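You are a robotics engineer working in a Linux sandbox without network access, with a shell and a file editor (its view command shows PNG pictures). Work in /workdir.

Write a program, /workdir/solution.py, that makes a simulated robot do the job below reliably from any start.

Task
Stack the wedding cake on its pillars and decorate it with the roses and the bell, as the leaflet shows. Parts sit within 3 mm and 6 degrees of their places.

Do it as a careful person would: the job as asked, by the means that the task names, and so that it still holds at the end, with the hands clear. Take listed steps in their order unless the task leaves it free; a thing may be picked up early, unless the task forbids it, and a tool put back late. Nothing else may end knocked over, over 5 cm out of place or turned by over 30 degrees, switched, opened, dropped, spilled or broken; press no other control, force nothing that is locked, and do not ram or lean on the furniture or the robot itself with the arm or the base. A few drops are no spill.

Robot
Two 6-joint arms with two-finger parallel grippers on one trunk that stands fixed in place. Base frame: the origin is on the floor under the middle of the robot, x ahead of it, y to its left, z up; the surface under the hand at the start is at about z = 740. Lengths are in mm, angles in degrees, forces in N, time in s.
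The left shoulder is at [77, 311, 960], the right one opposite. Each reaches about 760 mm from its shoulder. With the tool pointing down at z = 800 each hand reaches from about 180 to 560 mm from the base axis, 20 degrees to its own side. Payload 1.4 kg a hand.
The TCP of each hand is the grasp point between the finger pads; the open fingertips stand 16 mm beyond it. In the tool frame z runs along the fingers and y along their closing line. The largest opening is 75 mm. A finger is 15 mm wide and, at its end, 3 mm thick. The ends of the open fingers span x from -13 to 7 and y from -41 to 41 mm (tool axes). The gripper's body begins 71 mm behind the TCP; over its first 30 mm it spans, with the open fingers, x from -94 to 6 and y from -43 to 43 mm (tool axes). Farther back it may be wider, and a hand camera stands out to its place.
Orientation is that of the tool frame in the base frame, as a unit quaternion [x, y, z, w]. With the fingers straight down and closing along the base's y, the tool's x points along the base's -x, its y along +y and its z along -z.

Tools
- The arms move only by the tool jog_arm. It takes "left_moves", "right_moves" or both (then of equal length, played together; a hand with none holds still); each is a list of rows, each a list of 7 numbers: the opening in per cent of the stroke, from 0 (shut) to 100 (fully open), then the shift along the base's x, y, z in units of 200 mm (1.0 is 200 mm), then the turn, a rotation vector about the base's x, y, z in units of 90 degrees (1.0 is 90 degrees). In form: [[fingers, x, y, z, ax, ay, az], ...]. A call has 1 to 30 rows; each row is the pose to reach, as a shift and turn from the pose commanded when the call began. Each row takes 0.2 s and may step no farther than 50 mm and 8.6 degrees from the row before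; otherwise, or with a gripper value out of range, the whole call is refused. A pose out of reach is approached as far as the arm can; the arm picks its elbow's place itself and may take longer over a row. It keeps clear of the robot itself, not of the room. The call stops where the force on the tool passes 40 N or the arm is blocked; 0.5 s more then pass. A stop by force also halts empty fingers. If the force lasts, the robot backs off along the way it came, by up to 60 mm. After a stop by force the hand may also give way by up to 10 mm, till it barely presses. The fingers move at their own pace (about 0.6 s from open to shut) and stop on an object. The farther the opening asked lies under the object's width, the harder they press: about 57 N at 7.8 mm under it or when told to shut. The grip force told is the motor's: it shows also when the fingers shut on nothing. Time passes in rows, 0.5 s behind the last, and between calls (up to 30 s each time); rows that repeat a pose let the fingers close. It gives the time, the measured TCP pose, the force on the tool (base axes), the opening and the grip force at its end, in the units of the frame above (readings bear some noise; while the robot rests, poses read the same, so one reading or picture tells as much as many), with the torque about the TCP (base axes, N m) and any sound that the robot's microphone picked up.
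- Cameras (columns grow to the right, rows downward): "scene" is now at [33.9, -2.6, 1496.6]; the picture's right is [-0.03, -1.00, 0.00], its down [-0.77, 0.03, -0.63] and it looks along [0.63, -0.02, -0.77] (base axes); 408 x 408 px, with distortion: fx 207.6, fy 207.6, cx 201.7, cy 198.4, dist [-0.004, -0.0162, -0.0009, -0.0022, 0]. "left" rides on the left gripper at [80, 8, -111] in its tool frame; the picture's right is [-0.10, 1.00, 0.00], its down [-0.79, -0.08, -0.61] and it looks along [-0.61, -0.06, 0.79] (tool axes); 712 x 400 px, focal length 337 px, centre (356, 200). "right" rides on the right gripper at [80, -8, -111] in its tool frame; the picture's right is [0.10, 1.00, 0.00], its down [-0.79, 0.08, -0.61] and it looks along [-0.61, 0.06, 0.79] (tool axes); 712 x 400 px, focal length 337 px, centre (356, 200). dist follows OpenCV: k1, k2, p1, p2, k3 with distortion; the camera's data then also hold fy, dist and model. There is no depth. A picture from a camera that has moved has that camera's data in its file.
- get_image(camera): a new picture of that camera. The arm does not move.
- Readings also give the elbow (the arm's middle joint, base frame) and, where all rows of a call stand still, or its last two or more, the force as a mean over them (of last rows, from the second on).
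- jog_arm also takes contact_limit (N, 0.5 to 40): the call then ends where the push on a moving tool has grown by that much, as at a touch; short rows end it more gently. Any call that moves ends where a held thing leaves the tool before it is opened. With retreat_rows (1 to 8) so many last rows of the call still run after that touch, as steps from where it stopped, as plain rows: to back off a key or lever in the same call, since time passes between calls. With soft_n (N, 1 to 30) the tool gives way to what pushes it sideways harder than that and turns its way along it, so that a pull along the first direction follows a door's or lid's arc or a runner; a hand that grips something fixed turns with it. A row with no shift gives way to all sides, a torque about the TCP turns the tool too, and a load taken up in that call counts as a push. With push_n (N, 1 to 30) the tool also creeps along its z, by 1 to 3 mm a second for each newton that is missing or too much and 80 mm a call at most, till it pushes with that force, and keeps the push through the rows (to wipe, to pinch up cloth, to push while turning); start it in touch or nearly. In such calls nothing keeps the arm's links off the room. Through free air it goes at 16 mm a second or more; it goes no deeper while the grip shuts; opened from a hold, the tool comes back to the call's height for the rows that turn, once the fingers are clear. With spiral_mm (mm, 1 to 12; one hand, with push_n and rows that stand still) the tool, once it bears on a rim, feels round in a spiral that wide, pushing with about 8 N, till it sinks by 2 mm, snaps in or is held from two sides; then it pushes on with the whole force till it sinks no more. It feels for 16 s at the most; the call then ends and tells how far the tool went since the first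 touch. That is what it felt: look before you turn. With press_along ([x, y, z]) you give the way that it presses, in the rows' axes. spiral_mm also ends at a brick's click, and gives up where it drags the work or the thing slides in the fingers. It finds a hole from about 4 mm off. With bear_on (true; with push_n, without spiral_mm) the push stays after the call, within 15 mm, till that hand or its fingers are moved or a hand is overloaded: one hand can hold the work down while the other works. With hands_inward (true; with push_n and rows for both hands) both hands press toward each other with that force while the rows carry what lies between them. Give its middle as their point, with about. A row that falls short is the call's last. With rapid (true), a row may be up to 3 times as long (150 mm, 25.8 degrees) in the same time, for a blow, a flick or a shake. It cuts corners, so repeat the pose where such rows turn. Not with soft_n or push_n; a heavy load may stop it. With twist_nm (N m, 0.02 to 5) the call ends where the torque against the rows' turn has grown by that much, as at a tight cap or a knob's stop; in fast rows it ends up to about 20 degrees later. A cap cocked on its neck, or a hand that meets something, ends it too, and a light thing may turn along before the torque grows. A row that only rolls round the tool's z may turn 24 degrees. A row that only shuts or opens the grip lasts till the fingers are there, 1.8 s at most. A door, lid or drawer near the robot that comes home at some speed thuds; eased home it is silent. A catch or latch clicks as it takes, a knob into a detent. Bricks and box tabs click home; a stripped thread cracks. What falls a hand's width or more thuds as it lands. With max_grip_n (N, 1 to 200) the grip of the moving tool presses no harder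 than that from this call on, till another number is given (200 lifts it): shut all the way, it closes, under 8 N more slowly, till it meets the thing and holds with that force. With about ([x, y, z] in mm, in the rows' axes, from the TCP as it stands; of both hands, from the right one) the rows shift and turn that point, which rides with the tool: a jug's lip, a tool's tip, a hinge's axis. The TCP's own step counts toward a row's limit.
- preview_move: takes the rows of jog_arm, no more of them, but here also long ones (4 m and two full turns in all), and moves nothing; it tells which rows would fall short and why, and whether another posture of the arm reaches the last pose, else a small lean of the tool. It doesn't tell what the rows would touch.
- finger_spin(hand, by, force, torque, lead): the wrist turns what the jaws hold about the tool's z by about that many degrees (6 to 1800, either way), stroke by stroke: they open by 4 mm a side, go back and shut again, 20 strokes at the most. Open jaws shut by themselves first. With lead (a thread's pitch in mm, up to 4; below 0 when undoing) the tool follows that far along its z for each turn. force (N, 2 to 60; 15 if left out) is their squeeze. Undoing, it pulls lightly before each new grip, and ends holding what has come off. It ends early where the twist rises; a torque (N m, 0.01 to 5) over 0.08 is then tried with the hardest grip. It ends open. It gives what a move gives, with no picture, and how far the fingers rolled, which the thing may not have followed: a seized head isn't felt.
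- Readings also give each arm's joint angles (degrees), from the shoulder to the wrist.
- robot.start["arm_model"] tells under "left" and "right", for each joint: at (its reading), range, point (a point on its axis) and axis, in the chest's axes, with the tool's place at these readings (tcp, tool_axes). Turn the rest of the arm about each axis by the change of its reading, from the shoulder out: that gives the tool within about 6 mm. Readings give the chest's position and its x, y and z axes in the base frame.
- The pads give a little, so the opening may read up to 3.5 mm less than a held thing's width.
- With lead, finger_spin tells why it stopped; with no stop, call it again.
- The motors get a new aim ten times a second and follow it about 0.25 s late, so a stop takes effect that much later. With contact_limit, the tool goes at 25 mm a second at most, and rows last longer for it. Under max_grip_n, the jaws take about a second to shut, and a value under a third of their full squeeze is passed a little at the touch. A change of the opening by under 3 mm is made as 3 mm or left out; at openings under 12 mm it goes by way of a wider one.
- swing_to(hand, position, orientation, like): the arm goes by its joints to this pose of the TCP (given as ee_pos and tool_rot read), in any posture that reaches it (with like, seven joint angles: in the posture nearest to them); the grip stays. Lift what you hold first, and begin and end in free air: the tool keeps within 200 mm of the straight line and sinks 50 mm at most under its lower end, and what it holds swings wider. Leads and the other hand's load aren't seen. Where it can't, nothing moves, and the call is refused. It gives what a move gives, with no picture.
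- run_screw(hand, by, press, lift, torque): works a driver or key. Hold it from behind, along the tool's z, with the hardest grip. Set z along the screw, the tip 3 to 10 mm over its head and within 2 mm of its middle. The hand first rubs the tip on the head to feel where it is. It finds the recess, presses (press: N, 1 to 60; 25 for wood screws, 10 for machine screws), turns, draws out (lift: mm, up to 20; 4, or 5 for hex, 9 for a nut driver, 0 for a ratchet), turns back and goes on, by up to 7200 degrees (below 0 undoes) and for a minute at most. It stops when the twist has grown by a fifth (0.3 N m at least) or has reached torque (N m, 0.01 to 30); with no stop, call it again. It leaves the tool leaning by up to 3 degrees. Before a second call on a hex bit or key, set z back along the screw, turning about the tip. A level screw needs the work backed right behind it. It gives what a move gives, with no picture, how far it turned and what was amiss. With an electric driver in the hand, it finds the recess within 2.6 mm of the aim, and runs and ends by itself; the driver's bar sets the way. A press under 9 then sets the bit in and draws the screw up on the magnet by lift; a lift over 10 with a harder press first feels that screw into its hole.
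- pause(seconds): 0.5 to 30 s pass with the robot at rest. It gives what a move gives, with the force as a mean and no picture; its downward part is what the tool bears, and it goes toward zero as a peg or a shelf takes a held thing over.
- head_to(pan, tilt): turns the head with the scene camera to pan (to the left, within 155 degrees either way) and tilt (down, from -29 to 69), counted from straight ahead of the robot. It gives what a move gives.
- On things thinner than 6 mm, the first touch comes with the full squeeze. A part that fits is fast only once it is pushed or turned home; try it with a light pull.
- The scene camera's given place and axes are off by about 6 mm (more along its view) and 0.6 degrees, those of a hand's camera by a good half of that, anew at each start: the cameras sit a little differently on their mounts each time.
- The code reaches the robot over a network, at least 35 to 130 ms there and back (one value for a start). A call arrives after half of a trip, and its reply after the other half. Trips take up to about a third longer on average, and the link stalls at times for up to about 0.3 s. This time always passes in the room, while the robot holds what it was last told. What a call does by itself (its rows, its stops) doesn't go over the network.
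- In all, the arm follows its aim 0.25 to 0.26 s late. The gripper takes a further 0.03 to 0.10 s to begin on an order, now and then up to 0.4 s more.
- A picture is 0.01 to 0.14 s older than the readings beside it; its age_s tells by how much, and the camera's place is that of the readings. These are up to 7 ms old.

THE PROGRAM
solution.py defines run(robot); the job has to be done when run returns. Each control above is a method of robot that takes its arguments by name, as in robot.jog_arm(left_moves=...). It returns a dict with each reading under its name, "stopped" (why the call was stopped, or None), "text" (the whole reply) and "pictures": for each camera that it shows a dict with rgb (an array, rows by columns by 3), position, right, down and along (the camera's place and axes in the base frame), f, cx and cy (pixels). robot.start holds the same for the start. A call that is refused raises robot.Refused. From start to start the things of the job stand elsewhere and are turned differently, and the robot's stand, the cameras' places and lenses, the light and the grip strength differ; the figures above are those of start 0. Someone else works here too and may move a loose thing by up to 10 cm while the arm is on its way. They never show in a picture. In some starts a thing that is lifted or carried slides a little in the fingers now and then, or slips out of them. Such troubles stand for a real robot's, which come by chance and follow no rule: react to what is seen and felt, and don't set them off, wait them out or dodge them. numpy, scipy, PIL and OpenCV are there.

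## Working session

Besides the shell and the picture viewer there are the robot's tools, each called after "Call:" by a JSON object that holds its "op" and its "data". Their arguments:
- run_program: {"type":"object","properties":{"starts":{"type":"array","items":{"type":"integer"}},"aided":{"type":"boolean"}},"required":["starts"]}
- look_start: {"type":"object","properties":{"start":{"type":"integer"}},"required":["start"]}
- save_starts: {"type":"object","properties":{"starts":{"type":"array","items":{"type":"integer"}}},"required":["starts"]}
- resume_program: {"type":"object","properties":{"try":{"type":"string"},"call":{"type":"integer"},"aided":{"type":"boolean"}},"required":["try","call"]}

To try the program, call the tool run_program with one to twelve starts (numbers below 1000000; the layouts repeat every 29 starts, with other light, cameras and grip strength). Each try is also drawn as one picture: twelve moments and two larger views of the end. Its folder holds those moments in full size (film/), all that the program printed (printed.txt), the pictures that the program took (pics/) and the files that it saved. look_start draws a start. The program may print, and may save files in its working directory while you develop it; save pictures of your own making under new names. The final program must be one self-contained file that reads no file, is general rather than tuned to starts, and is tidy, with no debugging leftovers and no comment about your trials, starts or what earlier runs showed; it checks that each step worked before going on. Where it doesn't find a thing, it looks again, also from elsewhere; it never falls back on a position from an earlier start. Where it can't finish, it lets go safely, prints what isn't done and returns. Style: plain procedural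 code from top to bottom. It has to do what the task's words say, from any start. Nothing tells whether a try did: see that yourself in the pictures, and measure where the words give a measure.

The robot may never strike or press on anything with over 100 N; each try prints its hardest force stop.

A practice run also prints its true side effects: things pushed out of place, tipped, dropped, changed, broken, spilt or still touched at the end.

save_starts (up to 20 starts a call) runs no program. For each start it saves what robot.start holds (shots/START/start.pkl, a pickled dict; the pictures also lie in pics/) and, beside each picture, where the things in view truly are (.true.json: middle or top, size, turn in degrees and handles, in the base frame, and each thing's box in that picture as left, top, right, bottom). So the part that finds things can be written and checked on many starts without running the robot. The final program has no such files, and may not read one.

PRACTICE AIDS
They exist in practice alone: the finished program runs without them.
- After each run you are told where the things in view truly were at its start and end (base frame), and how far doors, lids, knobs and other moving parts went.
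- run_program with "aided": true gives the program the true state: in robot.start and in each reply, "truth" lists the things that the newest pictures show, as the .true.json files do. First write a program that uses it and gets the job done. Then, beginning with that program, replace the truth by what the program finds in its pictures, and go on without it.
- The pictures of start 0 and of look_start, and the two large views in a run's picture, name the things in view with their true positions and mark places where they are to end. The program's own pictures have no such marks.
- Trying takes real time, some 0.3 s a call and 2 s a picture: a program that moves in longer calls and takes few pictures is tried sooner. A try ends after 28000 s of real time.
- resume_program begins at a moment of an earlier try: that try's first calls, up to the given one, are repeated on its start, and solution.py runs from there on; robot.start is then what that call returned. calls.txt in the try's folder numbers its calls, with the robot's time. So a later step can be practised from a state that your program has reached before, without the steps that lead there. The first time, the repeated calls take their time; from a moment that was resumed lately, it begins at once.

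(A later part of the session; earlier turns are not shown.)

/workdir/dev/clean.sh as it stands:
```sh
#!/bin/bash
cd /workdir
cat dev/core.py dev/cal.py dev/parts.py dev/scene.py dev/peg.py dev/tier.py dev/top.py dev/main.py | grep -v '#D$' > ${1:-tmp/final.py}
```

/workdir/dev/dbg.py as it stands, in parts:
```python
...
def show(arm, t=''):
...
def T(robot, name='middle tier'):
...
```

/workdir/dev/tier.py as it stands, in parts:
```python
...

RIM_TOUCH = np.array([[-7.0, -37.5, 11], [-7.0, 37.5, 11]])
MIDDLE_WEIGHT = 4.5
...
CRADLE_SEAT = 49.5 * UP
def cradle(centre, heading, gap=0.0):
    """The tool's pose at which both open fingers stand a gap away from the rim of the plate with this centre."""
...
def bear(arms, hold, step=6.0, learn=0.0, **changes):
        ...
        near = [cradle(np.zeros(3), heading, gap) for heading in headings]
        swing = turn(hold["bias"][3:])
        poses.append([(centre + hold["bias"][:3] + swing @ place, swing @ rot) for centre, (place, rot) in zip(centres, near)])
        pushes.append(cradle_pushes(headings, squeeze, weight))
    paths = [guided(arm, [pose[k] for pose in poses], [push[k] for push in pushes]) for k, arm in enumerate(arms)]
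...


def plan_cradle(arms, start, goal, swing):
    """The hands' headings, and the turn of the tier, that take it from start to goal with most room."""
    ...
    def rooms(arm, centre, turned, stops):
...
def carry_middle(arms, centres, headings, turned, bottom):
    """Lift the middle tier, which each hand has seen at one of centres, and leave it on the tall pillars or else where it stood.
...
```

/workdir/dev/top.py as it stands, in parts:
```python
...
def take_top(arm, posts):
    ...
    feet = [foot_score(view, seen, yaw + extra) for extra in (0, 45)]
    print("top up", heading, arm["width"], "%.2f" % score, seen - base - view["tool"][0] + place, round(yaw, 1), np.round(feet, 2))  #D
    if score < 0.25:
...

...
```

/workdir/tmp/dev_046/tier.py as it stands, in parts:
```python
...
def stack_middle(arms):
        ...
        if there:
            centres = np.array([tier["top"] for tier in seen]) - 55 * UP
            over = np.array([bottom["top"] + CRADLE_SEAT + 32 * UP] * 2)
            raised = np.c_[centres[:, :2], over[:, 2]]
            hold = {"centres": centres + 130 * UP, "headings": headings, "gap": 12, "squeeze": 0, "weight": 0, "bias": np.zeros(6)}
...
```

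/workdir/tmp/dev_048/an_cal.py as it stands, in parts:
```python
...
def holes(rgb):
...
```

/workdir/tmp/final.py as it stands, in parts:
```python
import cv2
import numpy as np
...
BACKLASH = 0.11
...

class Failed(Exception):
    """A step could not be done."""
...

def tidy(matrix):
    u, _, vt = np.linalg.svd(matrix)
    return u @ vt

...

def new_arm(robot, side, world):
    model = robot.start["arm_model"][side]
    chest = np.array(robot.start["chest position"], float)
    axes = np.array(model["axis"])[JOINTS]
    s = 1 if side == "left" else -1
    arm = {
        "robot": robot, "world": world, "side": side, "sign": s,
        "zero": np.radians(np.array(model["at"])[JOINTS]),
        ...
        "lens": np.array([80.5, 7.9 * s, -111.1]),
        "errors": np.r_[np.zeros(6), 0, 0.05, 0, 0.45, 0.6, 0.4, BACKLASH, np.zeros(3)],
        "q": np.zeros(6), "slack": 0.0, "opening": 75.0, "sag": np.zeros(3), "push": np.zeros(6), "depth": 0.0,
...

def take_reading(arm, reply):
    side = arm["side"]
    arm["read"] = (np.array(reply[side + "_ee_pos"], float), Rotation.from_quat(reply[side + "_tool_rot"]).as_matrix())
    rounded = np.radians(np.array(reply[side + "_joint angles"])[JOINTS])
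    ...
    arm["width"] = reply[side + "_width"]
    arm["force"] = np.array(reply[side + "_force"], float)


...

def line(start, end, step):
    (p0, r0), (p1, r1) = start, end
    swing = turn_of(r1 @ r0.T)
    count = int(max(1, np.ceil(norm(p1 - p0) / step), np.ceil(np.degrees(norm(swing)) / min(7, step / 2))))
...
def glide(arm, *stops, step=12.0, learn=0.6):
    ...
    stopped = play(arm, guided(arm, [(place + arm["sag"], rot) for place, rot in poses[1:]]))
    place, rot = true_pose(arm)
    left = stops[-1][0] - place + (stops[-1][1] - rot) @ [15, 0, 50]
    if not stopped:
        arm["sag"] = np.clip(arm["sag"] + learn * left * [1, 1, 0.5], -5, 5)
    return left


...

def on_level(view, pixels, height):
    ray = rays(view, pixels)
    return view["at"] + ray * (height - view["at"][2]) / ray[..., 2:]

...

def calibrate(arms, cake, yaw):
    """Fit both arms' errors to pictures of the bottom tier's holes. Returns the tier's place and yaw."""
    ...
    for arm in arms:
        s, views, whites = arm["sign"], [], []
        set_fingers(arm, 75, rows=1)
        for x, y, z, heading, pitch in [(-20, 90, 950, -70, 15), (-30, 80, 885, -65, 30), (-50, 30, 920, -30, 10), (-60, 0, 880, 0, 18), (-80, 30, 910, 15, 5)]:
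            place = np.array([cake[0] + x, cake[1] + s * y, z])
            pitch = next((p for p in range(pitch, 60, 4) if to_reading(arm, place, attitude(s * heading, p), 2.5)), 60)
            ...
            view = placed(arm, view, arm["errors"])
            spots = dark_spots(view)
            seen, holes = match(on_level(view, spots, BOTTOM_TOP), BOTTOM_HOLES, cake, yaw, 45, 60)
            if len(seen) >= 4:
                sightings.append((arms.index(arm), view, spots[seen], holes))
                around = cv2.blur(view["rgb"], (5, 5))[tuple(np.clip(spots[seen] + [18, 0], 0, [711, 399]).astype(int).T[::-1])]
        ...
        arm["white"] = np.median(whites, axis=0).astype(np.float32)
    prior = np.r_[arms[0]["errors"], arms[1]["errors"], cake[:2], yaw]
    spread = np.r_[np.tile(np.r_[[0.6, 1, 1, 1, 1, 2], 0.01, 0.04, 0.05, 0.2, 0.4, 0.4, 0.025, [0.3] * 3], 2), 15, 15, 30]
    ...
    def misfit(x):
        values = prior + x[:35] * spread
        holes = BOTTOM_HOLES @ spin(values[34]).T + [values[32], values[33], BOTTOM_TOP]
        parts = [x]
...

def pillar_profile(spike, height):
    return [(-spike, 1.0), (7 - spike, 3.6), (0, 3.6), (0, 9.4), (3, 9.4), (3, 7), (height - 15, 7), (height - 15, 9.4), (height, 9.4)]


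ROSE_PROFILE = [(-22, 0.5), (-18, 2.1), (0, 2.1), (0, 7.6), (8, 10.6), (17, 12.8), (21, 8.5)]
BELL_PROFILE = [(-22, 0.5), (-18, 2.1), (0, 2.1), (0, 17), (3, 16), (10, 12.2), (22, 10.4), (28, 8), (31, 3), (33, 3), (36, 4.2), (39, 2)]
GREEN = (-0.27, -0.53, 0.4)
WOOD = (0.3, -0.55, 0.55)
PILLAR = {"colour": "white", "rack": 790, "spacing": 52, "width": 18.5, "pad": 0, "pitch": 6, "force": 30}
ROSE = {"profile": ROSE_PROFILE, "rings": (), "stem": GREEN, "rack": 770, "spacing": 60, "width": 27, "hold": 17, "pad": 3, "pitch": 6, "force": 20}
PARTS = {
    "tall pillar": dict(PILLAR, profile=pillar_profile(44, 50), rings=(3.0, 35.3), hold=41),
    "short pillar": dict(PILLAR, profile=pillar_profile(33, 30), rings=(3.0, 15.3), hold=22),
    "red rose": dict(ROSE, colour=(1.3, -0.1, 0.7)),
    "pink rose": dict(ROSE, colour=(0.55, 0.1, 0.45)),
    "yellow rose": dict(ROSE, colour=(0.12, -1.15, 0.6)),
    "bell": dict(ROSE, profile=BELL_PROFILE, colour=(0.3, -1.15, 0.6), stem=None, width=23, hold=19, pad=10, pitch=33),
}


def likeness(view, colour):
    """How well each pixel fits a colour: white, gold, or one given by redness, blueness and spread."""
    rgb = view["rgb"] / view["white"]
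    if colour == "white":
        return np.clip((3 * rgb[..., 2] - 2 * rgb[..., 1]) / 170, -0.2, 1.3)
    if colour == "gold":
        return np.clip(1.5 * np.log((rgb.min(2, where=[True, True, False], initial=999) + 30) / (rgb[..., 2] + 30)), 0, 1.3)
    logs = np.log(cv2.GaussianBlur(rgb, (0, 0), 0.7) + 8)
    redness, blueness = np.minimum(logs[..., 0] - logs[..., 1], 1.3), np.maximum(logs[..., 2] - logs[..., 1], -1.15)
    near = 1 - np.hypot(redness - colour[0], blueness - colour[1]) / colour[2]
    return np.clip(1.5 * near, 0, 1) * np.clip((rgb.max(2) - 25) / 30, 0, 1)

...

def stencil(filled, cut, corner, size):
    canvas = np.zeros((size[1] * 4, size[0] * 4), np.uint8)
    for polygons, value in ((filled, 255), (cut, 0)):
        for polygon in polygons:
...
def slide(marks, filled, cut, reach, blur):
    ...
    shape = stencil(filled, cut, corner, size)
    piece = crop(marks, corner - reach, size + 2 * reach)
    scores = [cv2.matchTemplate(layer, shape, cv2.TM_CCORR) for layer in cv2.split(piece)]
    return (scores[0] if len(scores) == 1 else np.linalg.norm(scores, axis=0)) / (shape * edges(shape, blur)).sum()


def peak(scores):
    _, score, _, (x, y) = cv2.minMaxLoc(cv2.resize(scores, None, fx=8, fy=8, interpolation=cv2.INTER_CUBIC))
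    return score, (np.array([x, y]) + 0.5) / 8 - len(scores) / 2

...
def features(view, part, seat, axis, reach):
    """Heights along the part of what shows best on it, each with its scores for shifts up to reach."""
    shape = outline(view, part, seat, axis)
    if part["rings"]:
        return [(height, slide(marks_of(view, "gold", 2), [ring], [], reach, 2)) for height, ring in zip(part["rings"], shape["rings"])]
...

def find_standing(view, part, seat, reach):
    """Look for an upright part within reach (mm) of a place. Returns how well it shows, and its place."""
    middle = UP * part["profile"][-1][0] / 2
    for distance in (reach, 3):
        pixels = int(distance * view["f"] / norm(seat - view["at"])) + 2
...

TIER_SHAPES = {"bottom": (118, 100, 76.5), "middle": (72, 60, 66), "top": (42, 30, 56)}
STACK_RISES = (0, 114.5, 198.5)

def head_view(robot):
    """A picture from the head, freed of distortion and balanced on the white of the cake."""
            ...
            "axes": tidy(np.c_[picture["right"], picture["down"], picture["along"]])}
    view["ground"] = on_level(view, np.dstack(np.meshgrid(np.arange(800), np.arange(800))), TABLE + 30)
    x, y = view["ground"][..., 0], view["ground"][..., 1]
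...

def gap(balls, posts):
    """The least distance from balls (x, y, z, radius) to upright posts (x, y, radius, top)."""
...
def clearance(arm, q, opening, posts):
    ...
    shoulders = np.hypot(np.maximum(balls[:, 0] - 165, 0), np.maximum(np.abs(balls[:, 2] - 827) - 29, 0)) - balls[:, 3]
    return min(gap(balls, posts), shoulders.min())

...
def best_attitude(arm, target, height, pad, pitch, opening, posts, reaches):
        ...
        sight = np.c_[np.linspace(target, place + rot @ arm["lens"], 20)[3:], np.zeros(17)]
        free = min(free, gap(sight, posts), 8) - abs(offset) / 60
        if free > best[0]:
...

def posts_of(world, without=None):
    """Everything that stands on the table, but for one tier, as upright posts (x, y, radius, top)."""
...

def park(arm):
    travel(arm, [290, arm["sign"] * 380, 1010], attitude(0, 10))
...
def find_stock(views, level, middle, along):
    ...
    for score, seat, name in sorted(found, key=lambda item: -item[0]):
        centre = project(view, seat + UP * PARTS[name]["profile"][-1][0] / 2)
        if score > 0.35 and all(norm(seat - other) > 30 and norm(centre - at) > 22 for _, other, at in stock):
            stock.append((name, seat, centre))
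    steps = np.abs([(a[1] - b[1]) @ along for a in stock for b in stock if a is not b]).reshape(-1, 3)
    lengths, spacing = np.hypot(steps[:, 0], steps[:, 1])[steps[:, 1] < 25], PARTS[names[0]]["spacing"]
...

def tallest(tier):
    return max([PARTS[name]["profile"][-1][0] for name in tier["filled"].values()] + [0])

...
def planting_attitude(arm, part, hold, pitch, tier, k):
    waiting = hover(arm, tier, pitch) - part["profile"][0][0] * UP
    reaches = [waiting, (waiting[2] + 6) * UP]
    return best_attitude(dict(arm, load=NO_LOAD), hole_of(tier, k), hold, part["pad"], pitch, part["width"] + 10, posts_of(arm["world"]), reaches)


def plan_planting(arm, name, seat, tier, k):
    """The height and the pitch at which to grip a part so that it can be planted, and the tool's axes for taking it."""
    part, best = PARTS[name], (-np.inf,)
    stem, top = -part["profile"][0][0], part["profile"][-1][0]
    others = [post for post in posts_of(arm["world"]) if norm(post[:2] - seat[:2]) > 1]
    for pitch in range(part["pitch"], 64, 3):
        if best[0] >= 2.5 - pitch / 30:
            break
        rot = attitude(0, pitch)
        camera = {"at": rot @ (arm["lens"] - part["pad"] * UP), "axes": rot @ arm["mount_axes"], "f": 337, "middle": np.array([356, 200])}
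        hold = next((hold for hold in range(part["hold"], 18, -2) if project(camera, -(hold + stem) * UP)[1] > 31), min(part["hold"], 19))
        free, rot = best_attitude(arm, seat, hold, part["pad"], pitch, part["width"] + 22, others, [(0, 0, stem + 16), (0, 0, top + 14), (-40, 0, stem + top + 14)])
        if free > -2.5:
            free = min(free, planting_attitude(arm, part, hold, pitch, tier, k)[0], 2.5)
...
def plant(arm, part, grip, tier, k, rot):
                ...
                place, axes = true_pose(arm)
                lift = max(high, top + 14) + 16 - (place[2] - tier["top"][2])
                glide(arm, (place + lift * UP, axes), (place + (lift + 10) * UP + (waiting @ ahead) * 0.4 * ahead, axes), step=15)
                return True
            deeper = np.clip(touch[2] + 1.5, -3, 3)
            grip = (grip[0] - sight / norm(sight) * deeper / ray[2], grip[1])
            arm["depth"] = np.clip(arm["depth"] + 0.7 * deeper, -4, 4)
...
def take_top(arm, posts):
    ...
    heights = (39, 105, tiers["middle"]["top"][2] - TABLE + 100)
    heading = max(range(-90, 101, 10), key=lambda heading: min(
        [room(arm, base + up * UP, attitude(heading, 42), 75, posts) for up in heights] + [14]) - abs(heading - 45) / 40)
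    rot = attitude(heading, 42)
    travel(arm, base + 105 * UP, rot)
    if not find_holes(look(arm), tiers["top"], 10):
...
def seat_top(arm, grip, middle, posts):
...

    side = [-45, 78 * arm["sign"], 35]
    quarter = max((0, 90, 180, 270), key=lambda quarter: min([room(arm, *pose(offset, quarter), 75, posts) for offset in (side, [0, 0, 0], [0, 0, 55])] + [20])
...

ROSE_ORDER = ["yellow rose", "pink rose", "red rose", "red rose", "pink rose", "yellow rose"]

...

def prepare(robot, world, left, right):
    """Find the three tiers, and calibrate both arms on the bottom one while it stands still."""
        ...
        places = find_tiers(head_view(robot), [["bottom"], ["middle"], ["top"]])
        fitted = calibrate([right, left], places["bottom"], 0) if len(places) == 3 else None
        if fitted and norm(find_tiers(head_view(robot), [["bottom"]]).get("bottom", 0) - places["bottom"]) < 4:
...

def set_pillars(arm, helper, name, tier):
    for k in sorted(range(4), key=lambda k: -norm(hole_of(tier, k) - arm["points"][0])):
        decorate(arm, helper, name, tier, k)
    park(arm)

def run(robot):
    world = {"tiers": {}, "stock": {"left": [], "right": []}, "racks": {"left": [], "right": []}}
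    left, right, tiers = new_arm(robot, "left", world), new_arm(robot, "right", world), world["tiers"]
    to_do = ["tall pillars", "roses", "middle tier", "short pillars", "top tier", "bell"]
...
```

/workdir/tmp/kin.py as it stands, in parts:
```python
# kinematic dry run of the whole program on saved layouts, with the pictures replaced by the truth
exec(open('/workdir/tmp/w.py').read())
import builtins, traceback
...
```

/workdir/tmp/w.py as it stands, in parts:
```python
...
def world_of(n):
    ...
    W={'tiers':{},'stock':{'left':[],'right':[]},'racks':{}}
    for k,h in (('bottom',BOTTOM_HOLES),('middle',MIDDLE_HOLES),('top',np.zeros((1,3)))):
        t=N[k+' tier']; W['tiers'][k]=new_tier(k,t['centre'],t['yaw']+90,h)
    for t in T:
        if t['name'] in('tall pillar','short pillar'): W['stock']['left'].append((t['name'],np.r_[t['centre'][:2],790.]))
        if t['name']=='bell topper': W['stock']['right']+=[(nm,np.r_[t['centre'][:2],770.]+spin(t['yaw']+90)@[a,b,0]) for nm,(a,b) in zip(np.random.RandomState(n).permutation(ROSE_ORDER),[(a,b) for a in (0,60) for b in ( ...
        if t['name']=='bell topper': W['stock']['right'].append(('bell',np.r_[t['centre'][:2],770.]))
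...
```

```bash
cd /workdir/dev; for f in core cal parts scene peg tier top main; do grep -v '#D$' $f.py | awk -v f=$f 'length>120{print f": "$0}'; done
```

```text
core:         "mount_axes": tidy(np.array([[-0.0975 * s, -0.787, -0.609], [0.995, -0.0768 * s, -0.0597 * s], [0, -0.612, 0.791]])),
core:     starts = [arm["q"], np.radians([0, 45, 100, 20, 90, 0]), np.radians([-30 * arm["sign"], 45, 120, 20, 60, -90 * arm["sign"]])]
core:         if reply["stopped"] or any(norm(arm["aim"][0] - arm["read"][0]) > 40 + 10 * norm(arm["push"][:3]) for arm in arms):
core:     """Straight, exact moves through true poses. Returns what is left of the way, and allows for that share of it from now on."""
core:     return dict(view, tool=(place, rot), at=place + rot @ arm["lens"], axes=rot @ arm["mount_axes"] @ turn(np.radians(errors[13:])))
core:         if area < max(10, 0.55 * w * h) or max(w, h) > 32 or min(x, y, grey.shape[1] - x - w, grey.shape[0] - y - h) < 6:
cal:         for x, y, z, heading, pitch in [(-20, 90, 950, -70, 15), (-30, 80, 885, -65, 30), (-50, 30, 920, -30, 10), (-60, 0, 880, 0, 18), (-80, 30, 910, 15, 5)]:
cal:                 around = cv2.blur(view["rgb"], (5, 5))[tuple(np.clip(spots[seen] + [18, 0], 0, [711, 399]).astype(int).T[::-1])]
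cal:     spread = np.r_[np.tile(np.r_[[0.6, 1, 1, 1, 1, 2], 0.01, 0.04, 0.05, 0.2, 0.4, 0.4, 0.025, [0.3] * 3], 2), 15, 15, 30]
parts:     return [(-spike, 1.0), (7 - spike, 3.6), (0, 3.6), (0, 9.4), (3, 9.4), (3, 7), (height - 15, 7), (height - 15, 9.4), (height, 9.4)]
parts: BELL_PROFILE = [(-22, 0.5), (-18, 2.1), (0, 2.1), (0, 17), (3, 16), (10, 12.2), (22, 10.4), (28, 8), (31, 3), (33, 3), (36, 4.2), (39, 2)]
parts: ROSE = {"profile": ROSE_PROFILE, "rings": (), "stem": GREEN, "rack": 770, "spacing": 60, "width": 27, "hold": 17, "pad": 3, "pitch": 6, "force": 20}
parts:         return np.clip(1.5 * np.log((rgb.min(2, where=[True, True, False], initial=999) + 30) / (rgb[..., 2] + 30)), 0, 1.3)
parts:     sizes = np.array(part["profile"] + [(height + edge, 9.9) for height in part["rings"] for edge in (0.9, -0.9)], float)
parts:     return cv2.warpAffine(image, np.float32([[1, 0, -corner[0]], [0, 1, -corner[1]]]), tuple(size), flags=cv2.INTER_NEAREST)
parts:         return [(height, slide(marks_of(view, "gold", 2), [ring], [], reach, 2)) for height, ring in zip(part["rings"], shape["rings"])]
parts:         found.append((part["profile"][0][0] / 2, slide(marks_of(view, part["stem"], 4), shape["stem"], shape["body"], reach, 4)))
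parts:         score, step = peak(slide(marks_of(view, part["colour"], 4), shape["body"], shape["rings"] + shape["mouth"], pixels, 4))
parts:     """Fit the part's seat and axis in the tool's frame, starting from grip. Returns how well it shows, and the new grip.
parts:         return least_squares(lambda x: np.r_[np.ravel([(pixel(x, h) - at) / error for h, at, error in seen]), x / [2, 2, doubt, 2.5, 2.5]], x).x
parts:         peaks = [(height, *peak(scores)) for height, scores in features(view, part, place + rot @ seat, rot @ axis, reach)]
parts:     fit, step = peak(-cv2.matchTemplate(piece, cv2.GaussianBlur(stencil(shape["stem"], [], corner, size), (0, 0), 0.8), cv2.TM_CCOEFF_NORMED))
scene:     lens = np.array([[picture["f"], 0, picture["cx"] - 0.5], [0, picture.get("fy", picture["f"]), picture["cy"] - 0.5], [0, 0, 1]])
scene:     rgb = cv2.remap(picture["rgb"], *cv2.initUndistortRectifyMap(lens, np.array(picture.get("dist", [0.0] * 5)), None, plain, (800, 800), cv2.CV_32FC1), cv2.INTER_CUBIC)
scene:     view = {"rgb": rgb.astype(np.float32), "f": 2 * picture["f"], "middle": np.array([400.0, 400.0]), "at": np.array(picture["position"], float),
scene:     """Places (x, y) of stacks of tiers on the table, by the name of the lowest tier. The larger stacks are to be given first."""
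scene:         white *= 1 - cv2.dilate(stencil(outline(view, part, best[1], UP)["body"], [], np.zeros(2), (800, 800)), np.ones((5, 5)))
peg:     return (np.hypot(np.maximum(beside, 0), np.maximum(above, 0)) + np.minimum(np.maximum(beside, above), 0) - balls[:, 3]).min()
peg:     """Of the ways to hold the pads at a height over a target, the one with most room. Returns that room and the tool's axes.
peg:     The target has to stay in the camera's sight, and the hand has to reach each (ahead, left, up) of reaches from there.
peg:         if free < -5 or any(room(arm, farther + spin(heading) @ reach, rot, opening, posts) == -np.inf for reach in reaches):
peg:         posts += [(*hole_of(tier, k)[:2], PARTS[part]["width"] / 2 + 1, top + PARTS[part]["profile"][-1][0]) for k, part in tier["filled"].items()]
peg:     seen, which = match(on_level(view, spots, tier["top"][2]), tier["holes"][empty], tier["top"], tier["yaw"], reach, swing)
peg:     """Fit a tier's place and yaw, within spans, to its pillars, of which so many may be hidden. Returns whether they show."""
peg:         choices.append((min(room(arm, place, rot, 75, posts_of(arm["world"])), 15) - abs(pitch - distance / 15) / 100, place, rot))
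peg:     """Look over the rack on the arm's side, from a place turned by offset about it, and list the parts that stand in it."""
peg:     world["racks"][side] = [(*post, min([seat[2] for _, seat in world["stock"][side]], default=level)) for post in posts]
peg:     return best_attitude(dict(arm, load=NO_LOAD), hole_of(tier, k), hold, part["pad"], pitch, part["width"] + 10, posts_of(arm["world"]), reaches)
peg:         camera = {"at": rot @ (arm["lens"] - part["pad"] * UP), "axes": rot @ arm["mount_axes"], "f": 337, "middle": np.array([356, 200])}
peg:         hold = next((hold for hold in range(part["hold"], 18, -2) if project(camera, -(hold + stem) * UP)[1] > 31), min(part["hold"], 19))
peg:         free, rot = best_attitude(arm, seat, hold, part["pad"], pitch, part["width"] + 22, others, [(0, 0, stem + 16), (0, 0, top + 14), (-40, 0, stem + top + 14)])
peg:     for attempt, (short, beside) in enumerate([(1, 0), (1, 0), (1, 0), (2.2, 0), (1, 0.8), (1, -0.8), (0, 0), (2.2, 0.8), (2.2, -0.8)]):
peg:                 glide(arm, (place + lift * UP, axes), (place + (lift + 10) * UP + (waiting @ ahead) * 0.4 * ahead, axes), step=15)
tier:     count = int(1 + max(np.abs(goal[key] - hold[key]).max() / most for key, most in zip(keys, (step, step / 4, step, 0.8, 0.8))))
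tier:         poses.append([(centre + hold["bias"][:3] + swing @ place, swing @ rot) for centre, (place, rot) in zip(centres, near)])
tier:         free = [min(room(arm, *cradle(centre + up * UP, turned - arm["sign"] * angle, away), 75, posts) for up, away in stops) for angle in angles]
tier:         left, right = [np.minimum(free, rooms(arm, goal, turned, [(0, 12), (35, 0), (70, 14)])) for arm, free in zip(arms, taking)]
tier:     """Lift the middle tier, which each hand has seen at one of centres, and leave it on the tall pillars or else where it stood.
tier:     hold = {"centres": centres + 130 * UP, "headings": headings, "gap": 12, "squeeze": 0, "weight": 0, "bias": np.zeros(6)}
tier:         headings, turned = plan_cradle(arms, middle["top"] - 55 * UP, bottom["top"] + CRADLE_SEAT, bottom["yaw"] - middle["yaw"])
tier:         stacked = there and carry_middle(arms, np.array([tier["top"] for tier in seen]) - 55 * UP, headings, turned, bottom)
top:     piping[:, 2] -= 11.2 * np.abs(np.sin(4 * (np.arctan2(piping[:, 1] - base[1], piping[:, 0] - base[0]) - np.radians(yaw))))
top:     """Grip the top tier lightly by its sides and lift it a little. Returns its feet's middle and its axes in the tool's frame, or None."""
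top:         [room(arm, base + up * UP, attitude(heading, 42), 75, posts) for up in heights] + [14]) - abs(heading - 45) / 40)
top:     quarter = max((0, 90, 180, 270), key=lambda quarter: min([room(arm, *pose(offset, quarter), 75, posts) for offset in (side, [0, 0, 0], [0, 0, 55])] + [20])
main:     return {"name": name, "top": np.array([place[0], place[1], TABLE + TIER_SHAPES[name][2]]), "yaw": yaw, "holes": holes, "filled": {}}
main:     for name, yaw, holes in (("bottom", fitted[1], BOTTOM_HOLES), ("middle", 0, MIDDLE_HOLES), ("top", 0, np.zeros((1, 3)))):
```

```bash
cd /workdir; cp -r dev tmp/dev_051; python3 - <<'E'
exec(open('/workdir/tmp/ed.py').read())
# ---- core
cut('core.py','import cv2','class Failed','''"""Stack the wedding cake on its pillars and decorate it with the roses and the bell.

The arms' readings are off by some millimetres and degrees, so each arm is first calibrated on the holes of the bottom
tier. A "true" pose is a reading corrected in that way; a pose is a place and a matrix of the tool's axes. Every part is
then brought to its hole under the hand's camera. Lengths are in mm and, but for joint angles, angles in degrees.
"""
import cv2
import numpy as np
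from scipy.optimize import least_squares
from scipy.spatial.transform import Rotation

UP = np.array([0.0, 0.0, 1.0])
TABLE = 740.0

# The arms: which of the joints that are read can move, and how they give.
JOINTS = [0, 1, 3, 4, 5, 6]
FRICTION = np.radians([0.19, 0.34, 0.3, 0.28, 0.22, 0.2])
STIFFNESS = np.array([80.0, 80, 80, 10, 10, 10])
FINGER_TIP = np.array([5.8, 39.2, 14.6])
NO_LOAD = np.zeros((0, 4))

# An arm's errors: six joint offsets, six joints' flex per N m, the first joint's backlash, three turns of the camera.
USUAL_ERRORS = np.r_[np.zeros(6), [0, 0.05, 0, 0.45, 0.6, 0.4], 0.11, np.zeros(3)]
ERROR_SPREAD = np.r_[[0.6, 1, 1, 1, 1, 2], [0.01, 0.04, 0.05, 0.2, 0.4, 0.4], 0.025, [0.3] * 3]

# The tiers: radius of plate, radius of cake and height; how high each stands in the stack; the holes in their tops.
TIER_SHAPES = {"bottom": (118, 100, 76.5), "middle": (72, 60, 66), "top": (42, 30, 56)}
STACK_RISES = (0, 114.5, 198.5)
BOTTOM_TOP = TABLE + TIER_SHAPES["bottom"][2]
CORNERS = np.array([(1, 1, 0), (1, -1, 0), (-1, -1, 0), (-1, 1, 0)])
ROSE_HOLES = [(-80 * np.cos(a), 80 * np.sin(a), 0) for a in np.radians([80, 48, 16, -16, -48, -80])]
HOLES = {"bottom": np.vstack([32.5 * CORNERS, ROSE_HOLES]), "middle": 21.2 * CORNERS, "top": np.zeros((1, 3))}
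ROSE_ORDER = ["yellow rose", "pink rose", "red rose", "red rose", "pink rose", "yellow rose"]


''')
sub('core.py','''def new_arm(robot, side, world):
''','''def new_arm(robot, side, world):
    """All that is known of one arm: its model, its errors and its state."""
''')
sub('core.py','''    s = 1 if side == "left" else -1
''','''    s = 1 if side == "left" else -1
    camera = [[-0.0975 * s, -0.787, -0.609], [0.995, -0.0768 * s, -0.0597 * s], [0, -0.612, 0.791]]
''')
sub('core.py','tidy(np.array([[-0.0975 * s, -0.787, -0.609], [0.995, -0.0768 * s, -0.0597 * s], [0, -0.612, 0.791]])),','tidy(np.array(camera)),')
sub('core.py','np.r_[np.zeros(6), 0, 0.05, 0, 0.45, 0.6, 0.4, BACKLASH, np.zeros(3)],','USUAL_ERRORS.copy(),')
sub('core.py','''def take_reading(arm, reply):
''','''def take_reading(arm, reply):
    """Note the arm's pose, joints and opening, and on which side of its backlash the first joint lies."""
''')
sub('core.py','''    arm["force"] = np.array(reply[side + "_force"], float)
''','''    arm["force"] = np.array(reply[side + "_force"], float)  #D
''')
sub('core.py','''    starts = [arm["q"], np.radians([0, 45, 100, 20, 90, 0]), np.radians([-30 * arm["sign"], 45, 120, 20, 60, -90 * arm["sign"]])]
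''','''    s = arm["sign"]
    starts = [arm["q"], np.radians([0, 45, 100, 20, 90, 0]), np.radians([-30 * s, 45, 120, 20, 60, -90 * s])]
''')
sub('core.py','''        if reply["stopped"] or any(norm(arm["aim"][0] - arm["read"][0]) > 40 + 10 * norm(arm["push"][:3]) for arm in arms):
''','''        short = any(norm(arm["aim"][0] - arm["read"][0]) > 40 + 10 * norm(arm["push"][:3]) for arm in arms)
        if reply["stopped"] or short:
''')
sub('core.py','''    """Straight, exact moves through true poses. Returns what is left of the way, and allows for that share of it from now on."""
''','''    """Straight, exact moves through true poses. Later moves allow for the share learn of what this one misses by."""
''')
sub('core.py','''    left = stops[-1][0] - place + (stops[-1][1] - rot) @ [15, 0, 50]
    if not stopped:
        arm["sag"] = np.clip(arm["sag"] + learn * left * [1, 1, 0.5], -5, 5)
    return left
''','''    miss = stops[-1][0] - place + (stops[-1][1] - rot) @ [15, 0, 50]
    if not stopped:
        arm["sag"] = np.clip(arm["sag"] + learn * miss * [1, 1, 0.5], -5, 5)
''')
sub('core.py','''    return dict(view, tool=(place, rot), at=place + rot @ arm["lens"], axes=rot @ arm["mount_axes"] @ turn(np.radians(errors[13:])))
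''','''    axes = rot @ arm["mount_axes"] @ turn(np.radians(errors[13:]))
    return dict(view, tool=(place, rot), at=place + rot @ arm["lens"], axes=axes)
''')
sub('core.py','''        if area < max(10, 0.55 * w * h) or max(w, h) > 32 or min(x, y, grey.shape[1] - x - w, grey.shape[0] - y - h) < 6:
''','''        border = min(x, y, grey.shape[1] - x - w, grey.shape[0] - y - h)
        if area < max(10, 0.55 * w * h) or max(w, h) > 32 or border < 6:
''')
sub('core.py','''def tidy(matrix):
''','''def tidy(matrix):
    """The rotation nearest to a matrix."""
''')
sub('core.py','''def line(start, end, step):
''','''def line(start, end, step):
    """Poses from start to end, at most step apart."""
''')
sub('core.py','''def on_level(view, pixels, height):
''','''def on_level(view, pixels, height):
    """The points at this height that show at these pixels."""
''')
# ---- cal
cut('cal.py','def calibrate','''            place = np.array''','''# ---------------------------------------------------------------- calibration

# Where the left hand looks from: x and y from the cake's middle, z, heading and pitch. The right hand mirrors it.
VIEWPOINTS = [(-20, 90, 950, -70, 15), (-30, 80, 885, -65, 30), (-50, 30, 920, -30, 10),
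              (-60, 0, 880, 0, 18), (-80, 30, 910, 15, 5)]


def calibrate(arms, cake):
    """Fit both arms' errors to pictures of the bottom tier's holes. Returns the tier's place and yaw, or None."""
    sightings = []
    for arm in arms:
        s, views, whites = arm["sign"], [], []
        set_fingers(arm, 75, rows=1)
        for x, y, z, heading, pitch in VIEWPOINTS:
''')
sub('cal.py','BOTTOM_HOLES, cake, yaw, 45, 60)','HOLES["bottom"], cake, 0, 45, 60)')
sub('cal.py','''                around = cv2.blur(view["rgb"], (5, 5))[tuple(np.clip(spots[seen] + [18, 0], 0, [711, 399]).astype(int).T[::-1])]
                whites += list(around / around[:, 1:2])
''','''                columns, rows = np.clip(spots[seen] + [18, 0], 0, [711, 399]).astype(int).T
                icing = cv2.blur(view["rgb"], (5, 5))[rows, columns]
                whites += list(icing / icing[:, 1:2])
''')
sub('cal.py','cake[:2], yaw]','cake[:2], 0]')
sub('cal.py','np.r_[np.tile(np.r_[[0.6, 1, 1, 1, 1, 2], 0.01, 0.04, 0.05, 0.2, 0.4, 0.4, 0.025, [0.3] * 3], 2), 15, 15, 30]','np.r_[ERROR_SPREAD, ERROR_SPREAD, 15, 15, 30]')
sub('cal.py','holes = BOTTOM_HOLES @','holes = HOLES["bottom"] @')
# ---- parts
cut('parts.py','def pillar_profile','def likeness','''def pillar_profile(spike, height):
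    return [(-spike, 1.0), (7 - spike, 3.6), (0, 3.6), (0, 9.4), (3, 9.4), (3, 7),
            (height - 15, 7), (height - 15, 9.4), (height, 9.4)]


# A profile lists heights over the part's seat with its radius there, from the stem's tip up; rings are the heights of
# gold rings. Rack and spacing give its rack's top and the distance of the holes there. It is gripped at the height
# hold, pad behind the TCP, with at least this pitch and with this force; the fingers then stand width apart.
ROSE_PROFILE = [(-22, 0.5), (-18, 2.1), (0, 2.1), (0, 7.6), (8, 10.6), (17, 12.8), (21, 8.5)]
BELL_PROFILE = ROSE_PROFILE[:3] + [(0, 17), (3, 16), (10, 12.2), (22, 10.4), (28, 8), (31, 3), (33, 3), (36, 4.2), (39, 2)]
GREEN = (-0.27, -0.53, 0.4)
WOOD = (0.3, -0.55, 0.55)
PILLAR = {"colour": "white", "rack": 790, "spacing": 52, "width": 18.5, "pad": 0, "pitch": 6, "force": 30}
ROSE = {"profile": ROSE_PROFILE, "rings": (), "stem": GREEN, "rack": 770, "spacing": 60,
        "width": 27, "hold": 17, "pad": 3, "pitch": 6, "force": 20}
PARTS = {
    "tall pillar": dict(PILLAR, profile=pillar_profile(44, 50), rings=(3.0, 35.3), hold=41),
    "short pillar": dict(PILLAR, profile=pillar_profile(33, 30), rings=(3.0, 15.3), hold=22),
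    "red rose": dict(ROSE, colour=(1.3, -0.1, 0.7)),
    "pink rose": dict(ROSE, colour=(0.55, 0.1, 0.45)),
    "yellow rose": dict(ROSE, colour=(0.12, -1.15, 0.6)),
    "bell": dict(ROSE, profile=BELL_PROFILE, colour=(0.3, -1.15, 0.6), stem=None, width=23, hold=19, pad=10, pitch=33),
}


def lengths_of(part):
    """How far a part reaches below its seat and above it."""
    return -part["profile"][0][0], part["profile"][-1][0]


''')
sub('parts.py','''BELL_PROFILE = ROSE_PROFILE[:3] + [(0, 17), (3, 16), (10, 12.2), (22, 10.4), (28, 8), (31, 3), (33, 3), (36, 4.2), (39, 2)]
''','''BELL_PROFILE = [(-22, 0.5), (-18, 2.1), (0, 2.1), (0, 17), (3, 16), (10, 12.2), (22, 10.4), (28, 8),
                (31, 3), (33, 3), (36, 4.2), (39, 2)]
''')
sub('parts.py','''np.log((rgb.min(2, where=[True, True, False], initial=999) + 30) / (rgb[..., 2] + 30))''','''np.log((rgb[..., :2].min(2) + 30) / (rgb[..., 2] + 30))''')
sub('parts.py','''    sizes = np.array(part["profile"] + [(height + edge, 9.9) for height in part["rings"] for edge in (0.9, -0.9)], float)
''','''    sizes = np.array(part["profile"] + [(height + edge, 9.9) for height in part["rings"] for edge in (0.9, -0.9)])
''')
sub('parts.py','''def stencil(filled, cut, corner, size):
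''','''def stencil(filled, cut, corner, size):
    """A smooth mask of some polygons less others, for a window of the picture."""
''')
sub('parts.py','''    return cv2.warpAffine(image, np.float32([[1, 0, -corner[0]], [0, 1, -corner[1]]]), tuple(size), flags=cv2.INTER_NEAREST)
''','''    shift = np.float32([[1, 0, -corner[0]], [0, 1, -corner[1]]])
    return cv2.warpAffine(image, shift, tuple(size), flags=cv2.INTER_NEAREST)
''')
sub('parts.py','''    piece = crop(marks, corner - reach, size + 2 * reach)
    scores = [cv2.matchTemplate(layer, shape, cv2.TM_CCORR) for layer in cv2.split(piece)]
    return (scores[0] if len(scores) == 1 else np.linalg.norm(scores, axis=0)) / (shape * edges(shape, blur)).sum()
''','''    piece = crop(marks, corner - reach, size + 2 * reach)
    return cv2.matchTemplate(piece, shape, cv2.TM_CCORR) / (shape * edges(shape, blur)).sum()
''')
sub('parts.py','''def peak(scores):
''','''def peak(scores):
    """The best score, and its shift from the middle."""
''')
cut('parts.py','''    shape = outline(view, part, seat, axis)
    if part["rings"]:''','def find_standing','''    shape, (stem, top) = outline(view, part, seat, axis), lengths_of(part)
    if part["rings"]:
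        gold = marks_of(view, "gold", 2)
        return [(height, slide(gold, [ring], [], reach, 2)) for height, ring in zip(part["rings"], shape["rings"])]
    found = [(top / 2, slide(marks_of(view, part["colour"], 4), shape["body"], [], reach, 4))]
    if part["stem"]:
        found.append((-stem / 2, slide(marks_of(view, part["stem"], 4), shape["stem"], shape["body"], reach, 4)))
    return found


''')
sub('parts.py','''    middle = UP * part["profile"][-1][0] / 2
''','''    middle, marks = UP * lengths_of(part)[1] / 2, marks_of(view, part["colour"], 4)
''')
sub('parts.py','peak(slide(marks_of(view, part["colour"], 4), shape["body"], shape["rings"] + shape["mouth"], pixels, 4))','peak(slide(marks, shape["body"], shape["rings"] + shape["mouth"], pixels, 4))')
sub('parts.py','''    """Fit the part's seat and axis in the tool's frame, starting from grip. Returns how well it shows, and the new grip.

    Its distance from the camera may change by about doubt (mm).
''','''    """Fit a grip, which is the held part's seat and axis in the tool's frame. Returns how well it shows, and the grip.

    The part's distance from the camera may change by about doubt (mm).
''')
sub('parts.py','''        return least_squares(lambda x: np.r_[np.ravel([(pixel(x, h) - at) / error for h, at, error in seen]), x / [2, 2, doubt, 2.5, 2.5]], x).x
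''','''        return least_squares(lambda x: np.r_[np.ravel([(pixel(x, height) - at) / error for height, at, error in seen]),
                                             x / [2, 2, doubt, 2.5, 2.5]], x).x
''')
sub('parts.py','''        peaks = [(height, *peak(scores)) for height, scores in features(view, part, place + rot @ seat, rot @ axis, reach)]
''','''        found = features(view, part, place + rot @ seat, rot @ axis, reach)
        peaks = [(height, *peak(scores)) for height, scores in found]
''')
sub('parts.py','''    fit, step = peak(-cv2.matchTemplate(piece, cv2.GaussianBlur(stencil(shape["stem"], [], corner, size), (0, 0), 0.8), cv2.TM_CCOEFF_NORMED))
''','''    point = cv2.GaussianBlur(stencil(shape["stem"], [], corner, size), (0, 0), 0.8)
    fit, step = peak(-cv2.matchTemplate(piece, point, cv2.TM_CCOEFF_NORMED))
''')
# ---- scene
cut('scene.py','TIER_SHAPES =','def head_view','')
cut('scene.py','    lens = np.array','    view["ground"]','''    f, distortion = picture["f"], np.array(picture.get("dist", [0.0] * 5))
    lens = np.array([[f, 0, picture["cx"] - 0.5], [0, picture.get("fy", f), picture["cy"] - 0.5], [0, 0, 1]])
    plain = np.array([[2 * f, 0, 400], [0, 2 * f, 400], [0, 0, 1]])
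    maps = cv2.initUndistortRectifyMap(lens, distortion, None, plain, (800, 800), cv2.CV_32FC1)
    view = {"rgb": cv2.remap(picture["rgb"], *maps, cv2.INTER_CUBIC).astype(np.float32),
            "f": 2 * f, "middle": np.array([400.0, 400.0]), "at": np.array(picture["position"], float),
            "axes": tidy(np.c_[picture["right"], picture["down"], picture["along"]])}
''')
sub('scene.py','Places (x, y) of stacks of tiers on the table, by the name of the lowest tier. The larger stacks are to be given first.','Places (x, y) of stacks of tiers, the larger given first, by the name of the tier that stands on the table.')
sub('scene.py','''        white *= 1 - cv2.dilate(stencil(outline(view, part, best[1], UP)["body"], [], np.zeros(2), (800, 800)), np.ones((5, 5)))
''','''        covered = stencil(outline(view, part, best[1], UP)["body"], [], np.zeros(2), (800, 800))
        white *= 1 - cv2.dilate(covered, np.ones((5, 5)))
''')
# ---- peg
sub('peg.py','def gap(balls, posts):','def distance_to(balls, posts):')
sub('peg.py','min(gap(balls, posts), shoulders','min(distance_to(balls, posts), shoulders')
sub('peg.py','gap(sight, posts)','distance_to(sight, posts)')
sub('peg.py','''    return (np.hypot(np.maximum(beside, 0), np.maximum(above, 0)) + np.minimum(np.maximum(beside, above), 0) - balls[:, 3]).min()
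''','''    outside, inside = np.hypot(np.maximum(beside, 0), np.maximum(above, 0)), np.minimum(np.maximum(beside, above), 0)
    return (outside + inside - balls[:, 3]).min()
''')
sub('peg.py','''    """Of the ways to hold the pads at a height over a target, the one with most room. Returns that room and the tool's axes.

    The target has to stay in the camera's sight, and the hand has to reach each (ahead, left, up) of reaches from there.
''','''    """The best way to hold the pads at a height over a target. Returns the room that it leaves, and the tool's axes.

    The target has to stay in the camera's sight, and the hand has to get to each (ahead, left, up) of reaches as well.
''')
sub('peg.py','''        if free < -5 or any(room(arm, farther + spin(heading) @ reach, rot, opening, posts) == -np.inf for reach in reaches):
''','''        if free < -5 or any(to_reading(arm, farther + spin(heading) @ reach, rot, 4.5) is None for reach in reaches):
''')
cut('peg.py','def posts_of','def park','''def post_of(name, seat):
    return seat[0], seat[1], PARTS[name]["width"] / 2 + 1, seat[2] + lengths_of(PARTS[name])[1]


def posts_of(world, without=None):
    """Everything that stands on the table, but for one tier, as upright posts (x, y, radius, top)."""
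    posts = world["racks"]["left"] + world["racks"]["right"]
    posts += [post_of(name, seat) for name, seat in world["stock"]["left"] + world["stock"]["right"]]
    for name in set(world["tiers"]) - {without}:
        tier = world["tiers"][name]
        plate, cake, height = TIER_SHAPES[name]
        x, y, top = tier["top"]
        posts += [(x, y, cake, top), (x, y, plate, top - height + (7 if name == "bottom" else 16))]
        posts += [post_of(part, hole_of(tier, k)) for k, part in tier["filled"].items()]
    return posts or [(0, 0, 0, 0)]


''')
sub('peg.py','''    spots = dark_spots(view)
    seen, which = match(on_level(view, spots, tier["top"][2]), tier["holes"][empty], tier["top"], tier["yaw"], reach, swing)
''','''    spots = dark_spots(view)
    points = on_level(view, spots, tier["top"][2])
    seen, which = match(points, tier["holes"][empty], tier["top"], tier["yaw"], reach, swing)
''')
sub('peg.py',"Fit a tier's place and yaw, within spans, to its pillars, of which so many may be hidden. Returns whether they show.","Fit a tier's place and yaw, within spans, to its pillars; so many may be hidden. Returns whether they show.")
sub('peg.py','''        choices.append((min(room(arm, place, rot, 75, posts_of(arm["world"])), 15) - abs(pitch - distance / 15) / 100, place, rot))
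''','''        free = min(room(arm, place, rot, 75, posts_of(arm["world"])), 15)
        choices.append((free - abs(pitch - distance / 15) / 100, place, rot))
''')
sub('peg.py',"Look over the rack on the arm's side, from a place turned by offset about it, and list the parts that stand in it.","Look over the rack on the arm's side, from a place turned by offset about it, and list the parts in it.")
sub('peg.py','''    world["racks"][side] = [(*post, min([seat[2] for _, seat in world["stock"][side]], default=level)) for post in posts]
''','''    level = min([seat[2] for _, seat in world["stock"][side]], default=level)
    world["racks"][side] = [(*post, level) for post in posts]
''')
sub('peg.py','seat + UP * PARTS[name]["profile"][-1][0] / 2','seat + UP * lengths_of(PARTS[name])[1] / 2')
sub('peg.py','[PARTS[name]["profile"][-1][0] for name in','[lengths_of(PARTS[name])[1] for name in')
sub('peg.py','''    waiting = hover(arm, tier, pitch) - part["profile"][0][0] * UP
    reaches = [waiting, (waiting[2] + 6) * UP]
    return best_attitude(dict(arm, load=NO_LOAD), hole_of(tier, k), hold, part["pad"], pitch, part["width"] + 10, posts_of(arm["world"]), reaches)
''','''    waiting = hover(arm, tier, pitch) + lengths_of(part)[0] * UP
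    return best_attitude(dict(arm, load=NO_LOAD), hole_of(tier, k), hold, part["pad"], pitch, part["width"] + 10,
                         posts_of(arm["world"]), [waiting, (waiting[2] + 6) * UP])
''')
sub('peg.py','''stem, top = -part["profile"][0][0], part["profile"][-1][0]''','''stem, top = lengths_of(part)''',0)
cut('peg.py','''        camera = {"at"''','''        if free > -2.5:''','''        hold = visible_hold(arm, part, pitch)
        free, rot = best_attitude(arm, seat, hold, part["pad"], pitch, part["width"] + 22, others, reaches)
''')
sub('peg.py','''        rot = attitude(0, pitch)
        hold = visible''','''        hold = visible''')
sub('peg.py','''    for pitch in range(part["pitch"], 64, 3):''','''    reaches = [(0, 0, stem + 16), (0, 0, top + 14), (-40, 0, stem + top + 14)]
    for pitch in range(part["pitch"], 64, 3):''')
sub('peg.py','''def plan_planting(''','''def visible_hold(arm, part, pitch):
    """The greatest height at which to grip a part so that its tip stays in the hand's picture."""
    rot, stem = attitude(0, pitch), lengths_of(part)[0]
    camera = {"at": rot @ (arm["lens"] - part["pad"] * UP), "axes": rot @ arm["mount_axes"],
              "f": 337, "middle": np.array([356, 200])}
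    holds = [hold for hold in range(part["hold"], 18, -2) if project(camera, -(hold + stem) * UP)[1] > 31]
    return max(holds, default=min(part["hold"], 19))


def plan_planting(''')
sub('peg.py','''    for attempt, (short, beside) in enumerate([(1, 0), (1, 0), (1, 0), (2.2, 0), (1, 0.8), (1, -0.8), (0, 0), (2.2, 0.8), (2.2, -0.8)]):
''','''    for attempt, (short, beside) in enumerate(AIMS):
''')
sub('peg.py','''def tallest(tier):''','''# How far short of a hole's middle, and beside it, the tip is aimed on the way there and in each try that follows.
AIMS = [(1, 0), (1, 0), (1, 0), (2.2, 0), (1, 0.8), (1, -0.8), (0, 0), (2.2, 0.8), (2.2, -0.8)]


def tallest(tier):''')
sub('peg.py','''                lift = max(high, top + 14) + 16 - (place[2] - tier["top"][2])
                glide(arm, (place + lift * UP, axes), (place + (lift + 10) * UP + (waiting @ ahead) * 0.4 * ahead, axes), step=15)
''','''                above = np.r_[place[:2], tier["top"][2] + max(high, top + 14) + 16]
                glide(arm, (above, axes), (above + 10 * UP + (waiting @ ahead) * 0.4 * ahead, axes), step=15)
''')
sub('peg.py','''            deeper = np.clip(touch[2] + 1.5, -3, 3)
''','''            # The tip met the icing: the height of that touch tells how far from the camera it really is.
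            deeper = np.clip(touch[2] + 1.5, -3, 3)
''')
sub('peg.py','''    steps = np.abs([(a[1]''','''    # The spacing of the rack's holes gives the scale, and with it the true distance from the camera.
    steps = np.abs([(a[1]''')
# ---- tier
sub('tier.py','''RIM_TOUCH = np''','''# Where the open fingers meet the plate's rim (tool frame), the tier's weight, each finger's squeeze (both in N),
# and the height of the plate over the bottom tier once it stands on the pillars.
RIM_TOUCH = np''')
sub('tier.py','''    count = int(1 + max(np.abs(goal[key] - hold[key]).max() / most for key, most in zip(keys, (step, step / 4, step, 0.8, 0.8))))
''','''    strides = (step, step / 4, step, 0.8, 0.8)
    count = int(1 + max(np.abs(goal[key] - hold[key]).max() / stride for key, stride in zip(keys, strides)))
''')
sub('tier.py','''        swing = turn(hold["bias"][3:])
        poses.append([(centre + hold["bias"][:3] + swing @ place, swing @ rot) for centre, (place, rot) in zip(centres, near)])
''','''        shift, swing = hold["bias"][:3], turn(hold["bias"][3:])
        poses.append([(centre + shift + swing @ place, swing @ rot) for centre, (place, rot) in zip(centres, near)])
''')
sub('tier.py','''        free = [min(room(arm, *cradle(centre + up * UP, turned - arm["sign"] * angle, away), 75, posts) for up, away in stops) for angle in angles]
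''','''        free = [min(room(arm, *cradle(centre + up * UP, heading, gap), 75, posts) for up, gap in stops)
                for heading in turned - arm["sign"] * angles]
''')
sub('tier.py','''        left, right = [np.minimum(free, rooms(arm, goal, turned, [(0, 12), (35, 0), (70, 14)])) for arm, free in zip(arms, taking)]
''','''        left, right = np.minimum(taking, [rooms(arm, goal, turned, [(0, 12), (35, 0), (70, 14)]) for arm in arms])
''')
sub('tier.py','''    """Lift the middle tier, which each hand has seen at one of centres, and leave it on the tall pillars or else where it stood.

    Returns whether it is on the pillars.
''','''    """Lift the middle tier, which each hand has seen at one of centres, and set it on the tall pillars.

    If they don't take it, it goes back to where it stood. Returns whether it is on the pillars.
''')
sub('tier.py','''"gap": 12, "squeeze": 0, "weight": 0, "bias": np.zeros(6)}''','''"gap": 12,
            "squeeze": 0, "weight": 0, "bias": np.zeros(6)}''')
sub('tier.py','''        headings, turned = plan_cradle(arms, middle["top"] - 55 * UP, bottom["top"] + CRADLE_SEAT, bottom["yaw"] - middle["yaw"])
''','''        swing = bottom["yaw"] - middle["yaw"]
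        headings, turned = plan_cradle(arms, middle["top"] - 55 * UP, bottom["top"] + CRADLE_SEAT, swing)
''')
sub('tier.py','''        stacked = there and carry_middle(arms, np.array([tier["top"] for tier in seen]) - 55 * UP, headings, turned, bottom)
''','''        centres = np.array([tier["top"] for tier in seen]) - 55 * UP
        stacked = there and carry_middle(arms, centres, headings, turned, bottom)
''')
# ---- top
sub('top.py','''    piping[:, 2] -= 11.2 * np.abs(np.sin(4 * (np.arctan2(piping[:, 1] - base[1], piping[:, 0] - base[0]) - np.radians(yaw))))
''','''    around = np.arctan2(piping[:, 1] - base[1], piping[:, 0] - base[0]) - np.radians(yaw)
    piping[:, 2] -= 11.2 * np.abs(np.sin(4 * around))
''')
sub('top.py','MIDDLE_HOLES','HOLES["middle"]')
sub('top.py',"Grip the top tier lightly by its sides and lift it a little. Returns its feet's middle and its axes in the tool's frame, or None.","""Grip the top tier lightly by its sides and lift it a little.

    Returns the middle of its feet and its axes in the tool's frame, or None.
    """)
sub('top.py','''    heading = max(range(-90, 101, 10), key=lambda heading: min(
        [room(arm, base + up * UP, attitude(heading, 42), 75, posts) for up in heights] + [14]) - abs(heading - 45) / 40)
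    rot = attitude(heading, 42)
''','''
    def merit(heading):
        free = min(room(arm, base + up * UP, attitude(heading, 42), 75, posts) for up in heights)
        return min(free, 14) - abs(heading - 45) / 40

    rot = attitude(max(range(-90, 101, 10), key=merit), 42)
''')
sub('top.py','print("top up", heading, ','print("top up", round(yaw_of(-rot)), ')
cut('top.py','''    side = [-45''','''    place, rot = true_pose(arm)
    glide(arm, (np.r_[place[:2], pose(side''','''    def merit(quarter):
        free = min(room(arm, *pose(offset, quarter), 75, posts) for offset in (side, [0, 0, 0], [0, 0, 55]))
        return min(free, 20) - abs(yaw_of(-pose(side, quarter)[1]) - 35) / 20

    side = [-45, 78 * arm["sign"], 35]
    quarter = max((0, 90, 180, 270), key=merit)
''')
# ---- main
cut('main.py','ROSE_ORDER =','def prepare','''def new_tier(name, place, yaw):
    """A tier on the table: the middle of its top, its yaw, its holes, and the parts in them by the holes' numbers."""
    top = np.r_[place[:2], TABLE + TIER_SHAPES[name][2]]
    return {"name": name, "top": top, "yaw": yaw, "holes": HOLES[name], "filled": {}}


''')
sub('main.py','calibrate([right, left], places["bottom"], 0)','calibrate([right, left], places["bottom"])')
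sub('main.py','''    for name, yaw, holes in (("bottom", fitted[1], BOTTOM_HOLES), ("middle", 0, MIDDLE_HOLES), ("top", 0, np.zeros((1, 3)))):
        world["tiers"][name] = new_tier(name, places[name] + world["head error"], yaw, holes)
''','''    for name, place in places.items():
        world["tiers"][name] = new_tier(name, place + world["head error"], fitted[1] if name == "bottom" else 0)
''')
sub('main.py','''def set_pillars(arm, helper, name, tier):
''','''def set_pillars(arm, helper, name, tier):
    """Plant four pillars, the farthest first."""
''')
sub('main.py','''def run(robot):
''','''def run(robot):
    """Do the leaflet's steps in their order."""
''')
s=open('/workdir/tmp/w.py').read()
s=s.replace("for k,h in (('bottom',BOTTOM_HOLES),('middle',MIDDLE_HOLES),('top',np.zeros((1,3)))):","for k in TIER_SHAPES:").replace("t['yaw']+90,h)","t['yaw']+90)")
open('/workdir/tmp/w.py','w').write(s)
E
dev/clean.sh; wc tmp/final.py; awk 'length>120' tmp/final.py; python3 tmp/lint.py tmp/final.py; grep -n '"name"\]' tmp/final.py; grep -n "= glide\|= play(\|return play" tmp/final.py
```

```text
 1476  9636 71982 tmp/final.py
unused globals ['run']
single keys ['true', 'arm_model', 'chest position', 'axis', 'point', 'tool_axes', '_ee_pos', '_tool_rot', '_joint angles', '_width', '_moves', 'fell short', 'edge', 'marks', 'dist', 'fy', 'the hands have no room to take the middle tier', 'the middle tier did not go into its pillars', 'the top tier did not go into its pillars', 'the cake was not found']
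860:    raise Failed("the %s tier is not to be seen" % tier["name"])
195:    return play_together([arm], [poses], **options)
237:    return play(arm, poses[1:] + poses[-1:] * 5)
261:    stopped = play(arm, guided(arm, [(place + arm["sag"], rot) for place, rot in poses[1:]]))
270:    return play(arm, [arm["aim"]] * rows, **options)
```

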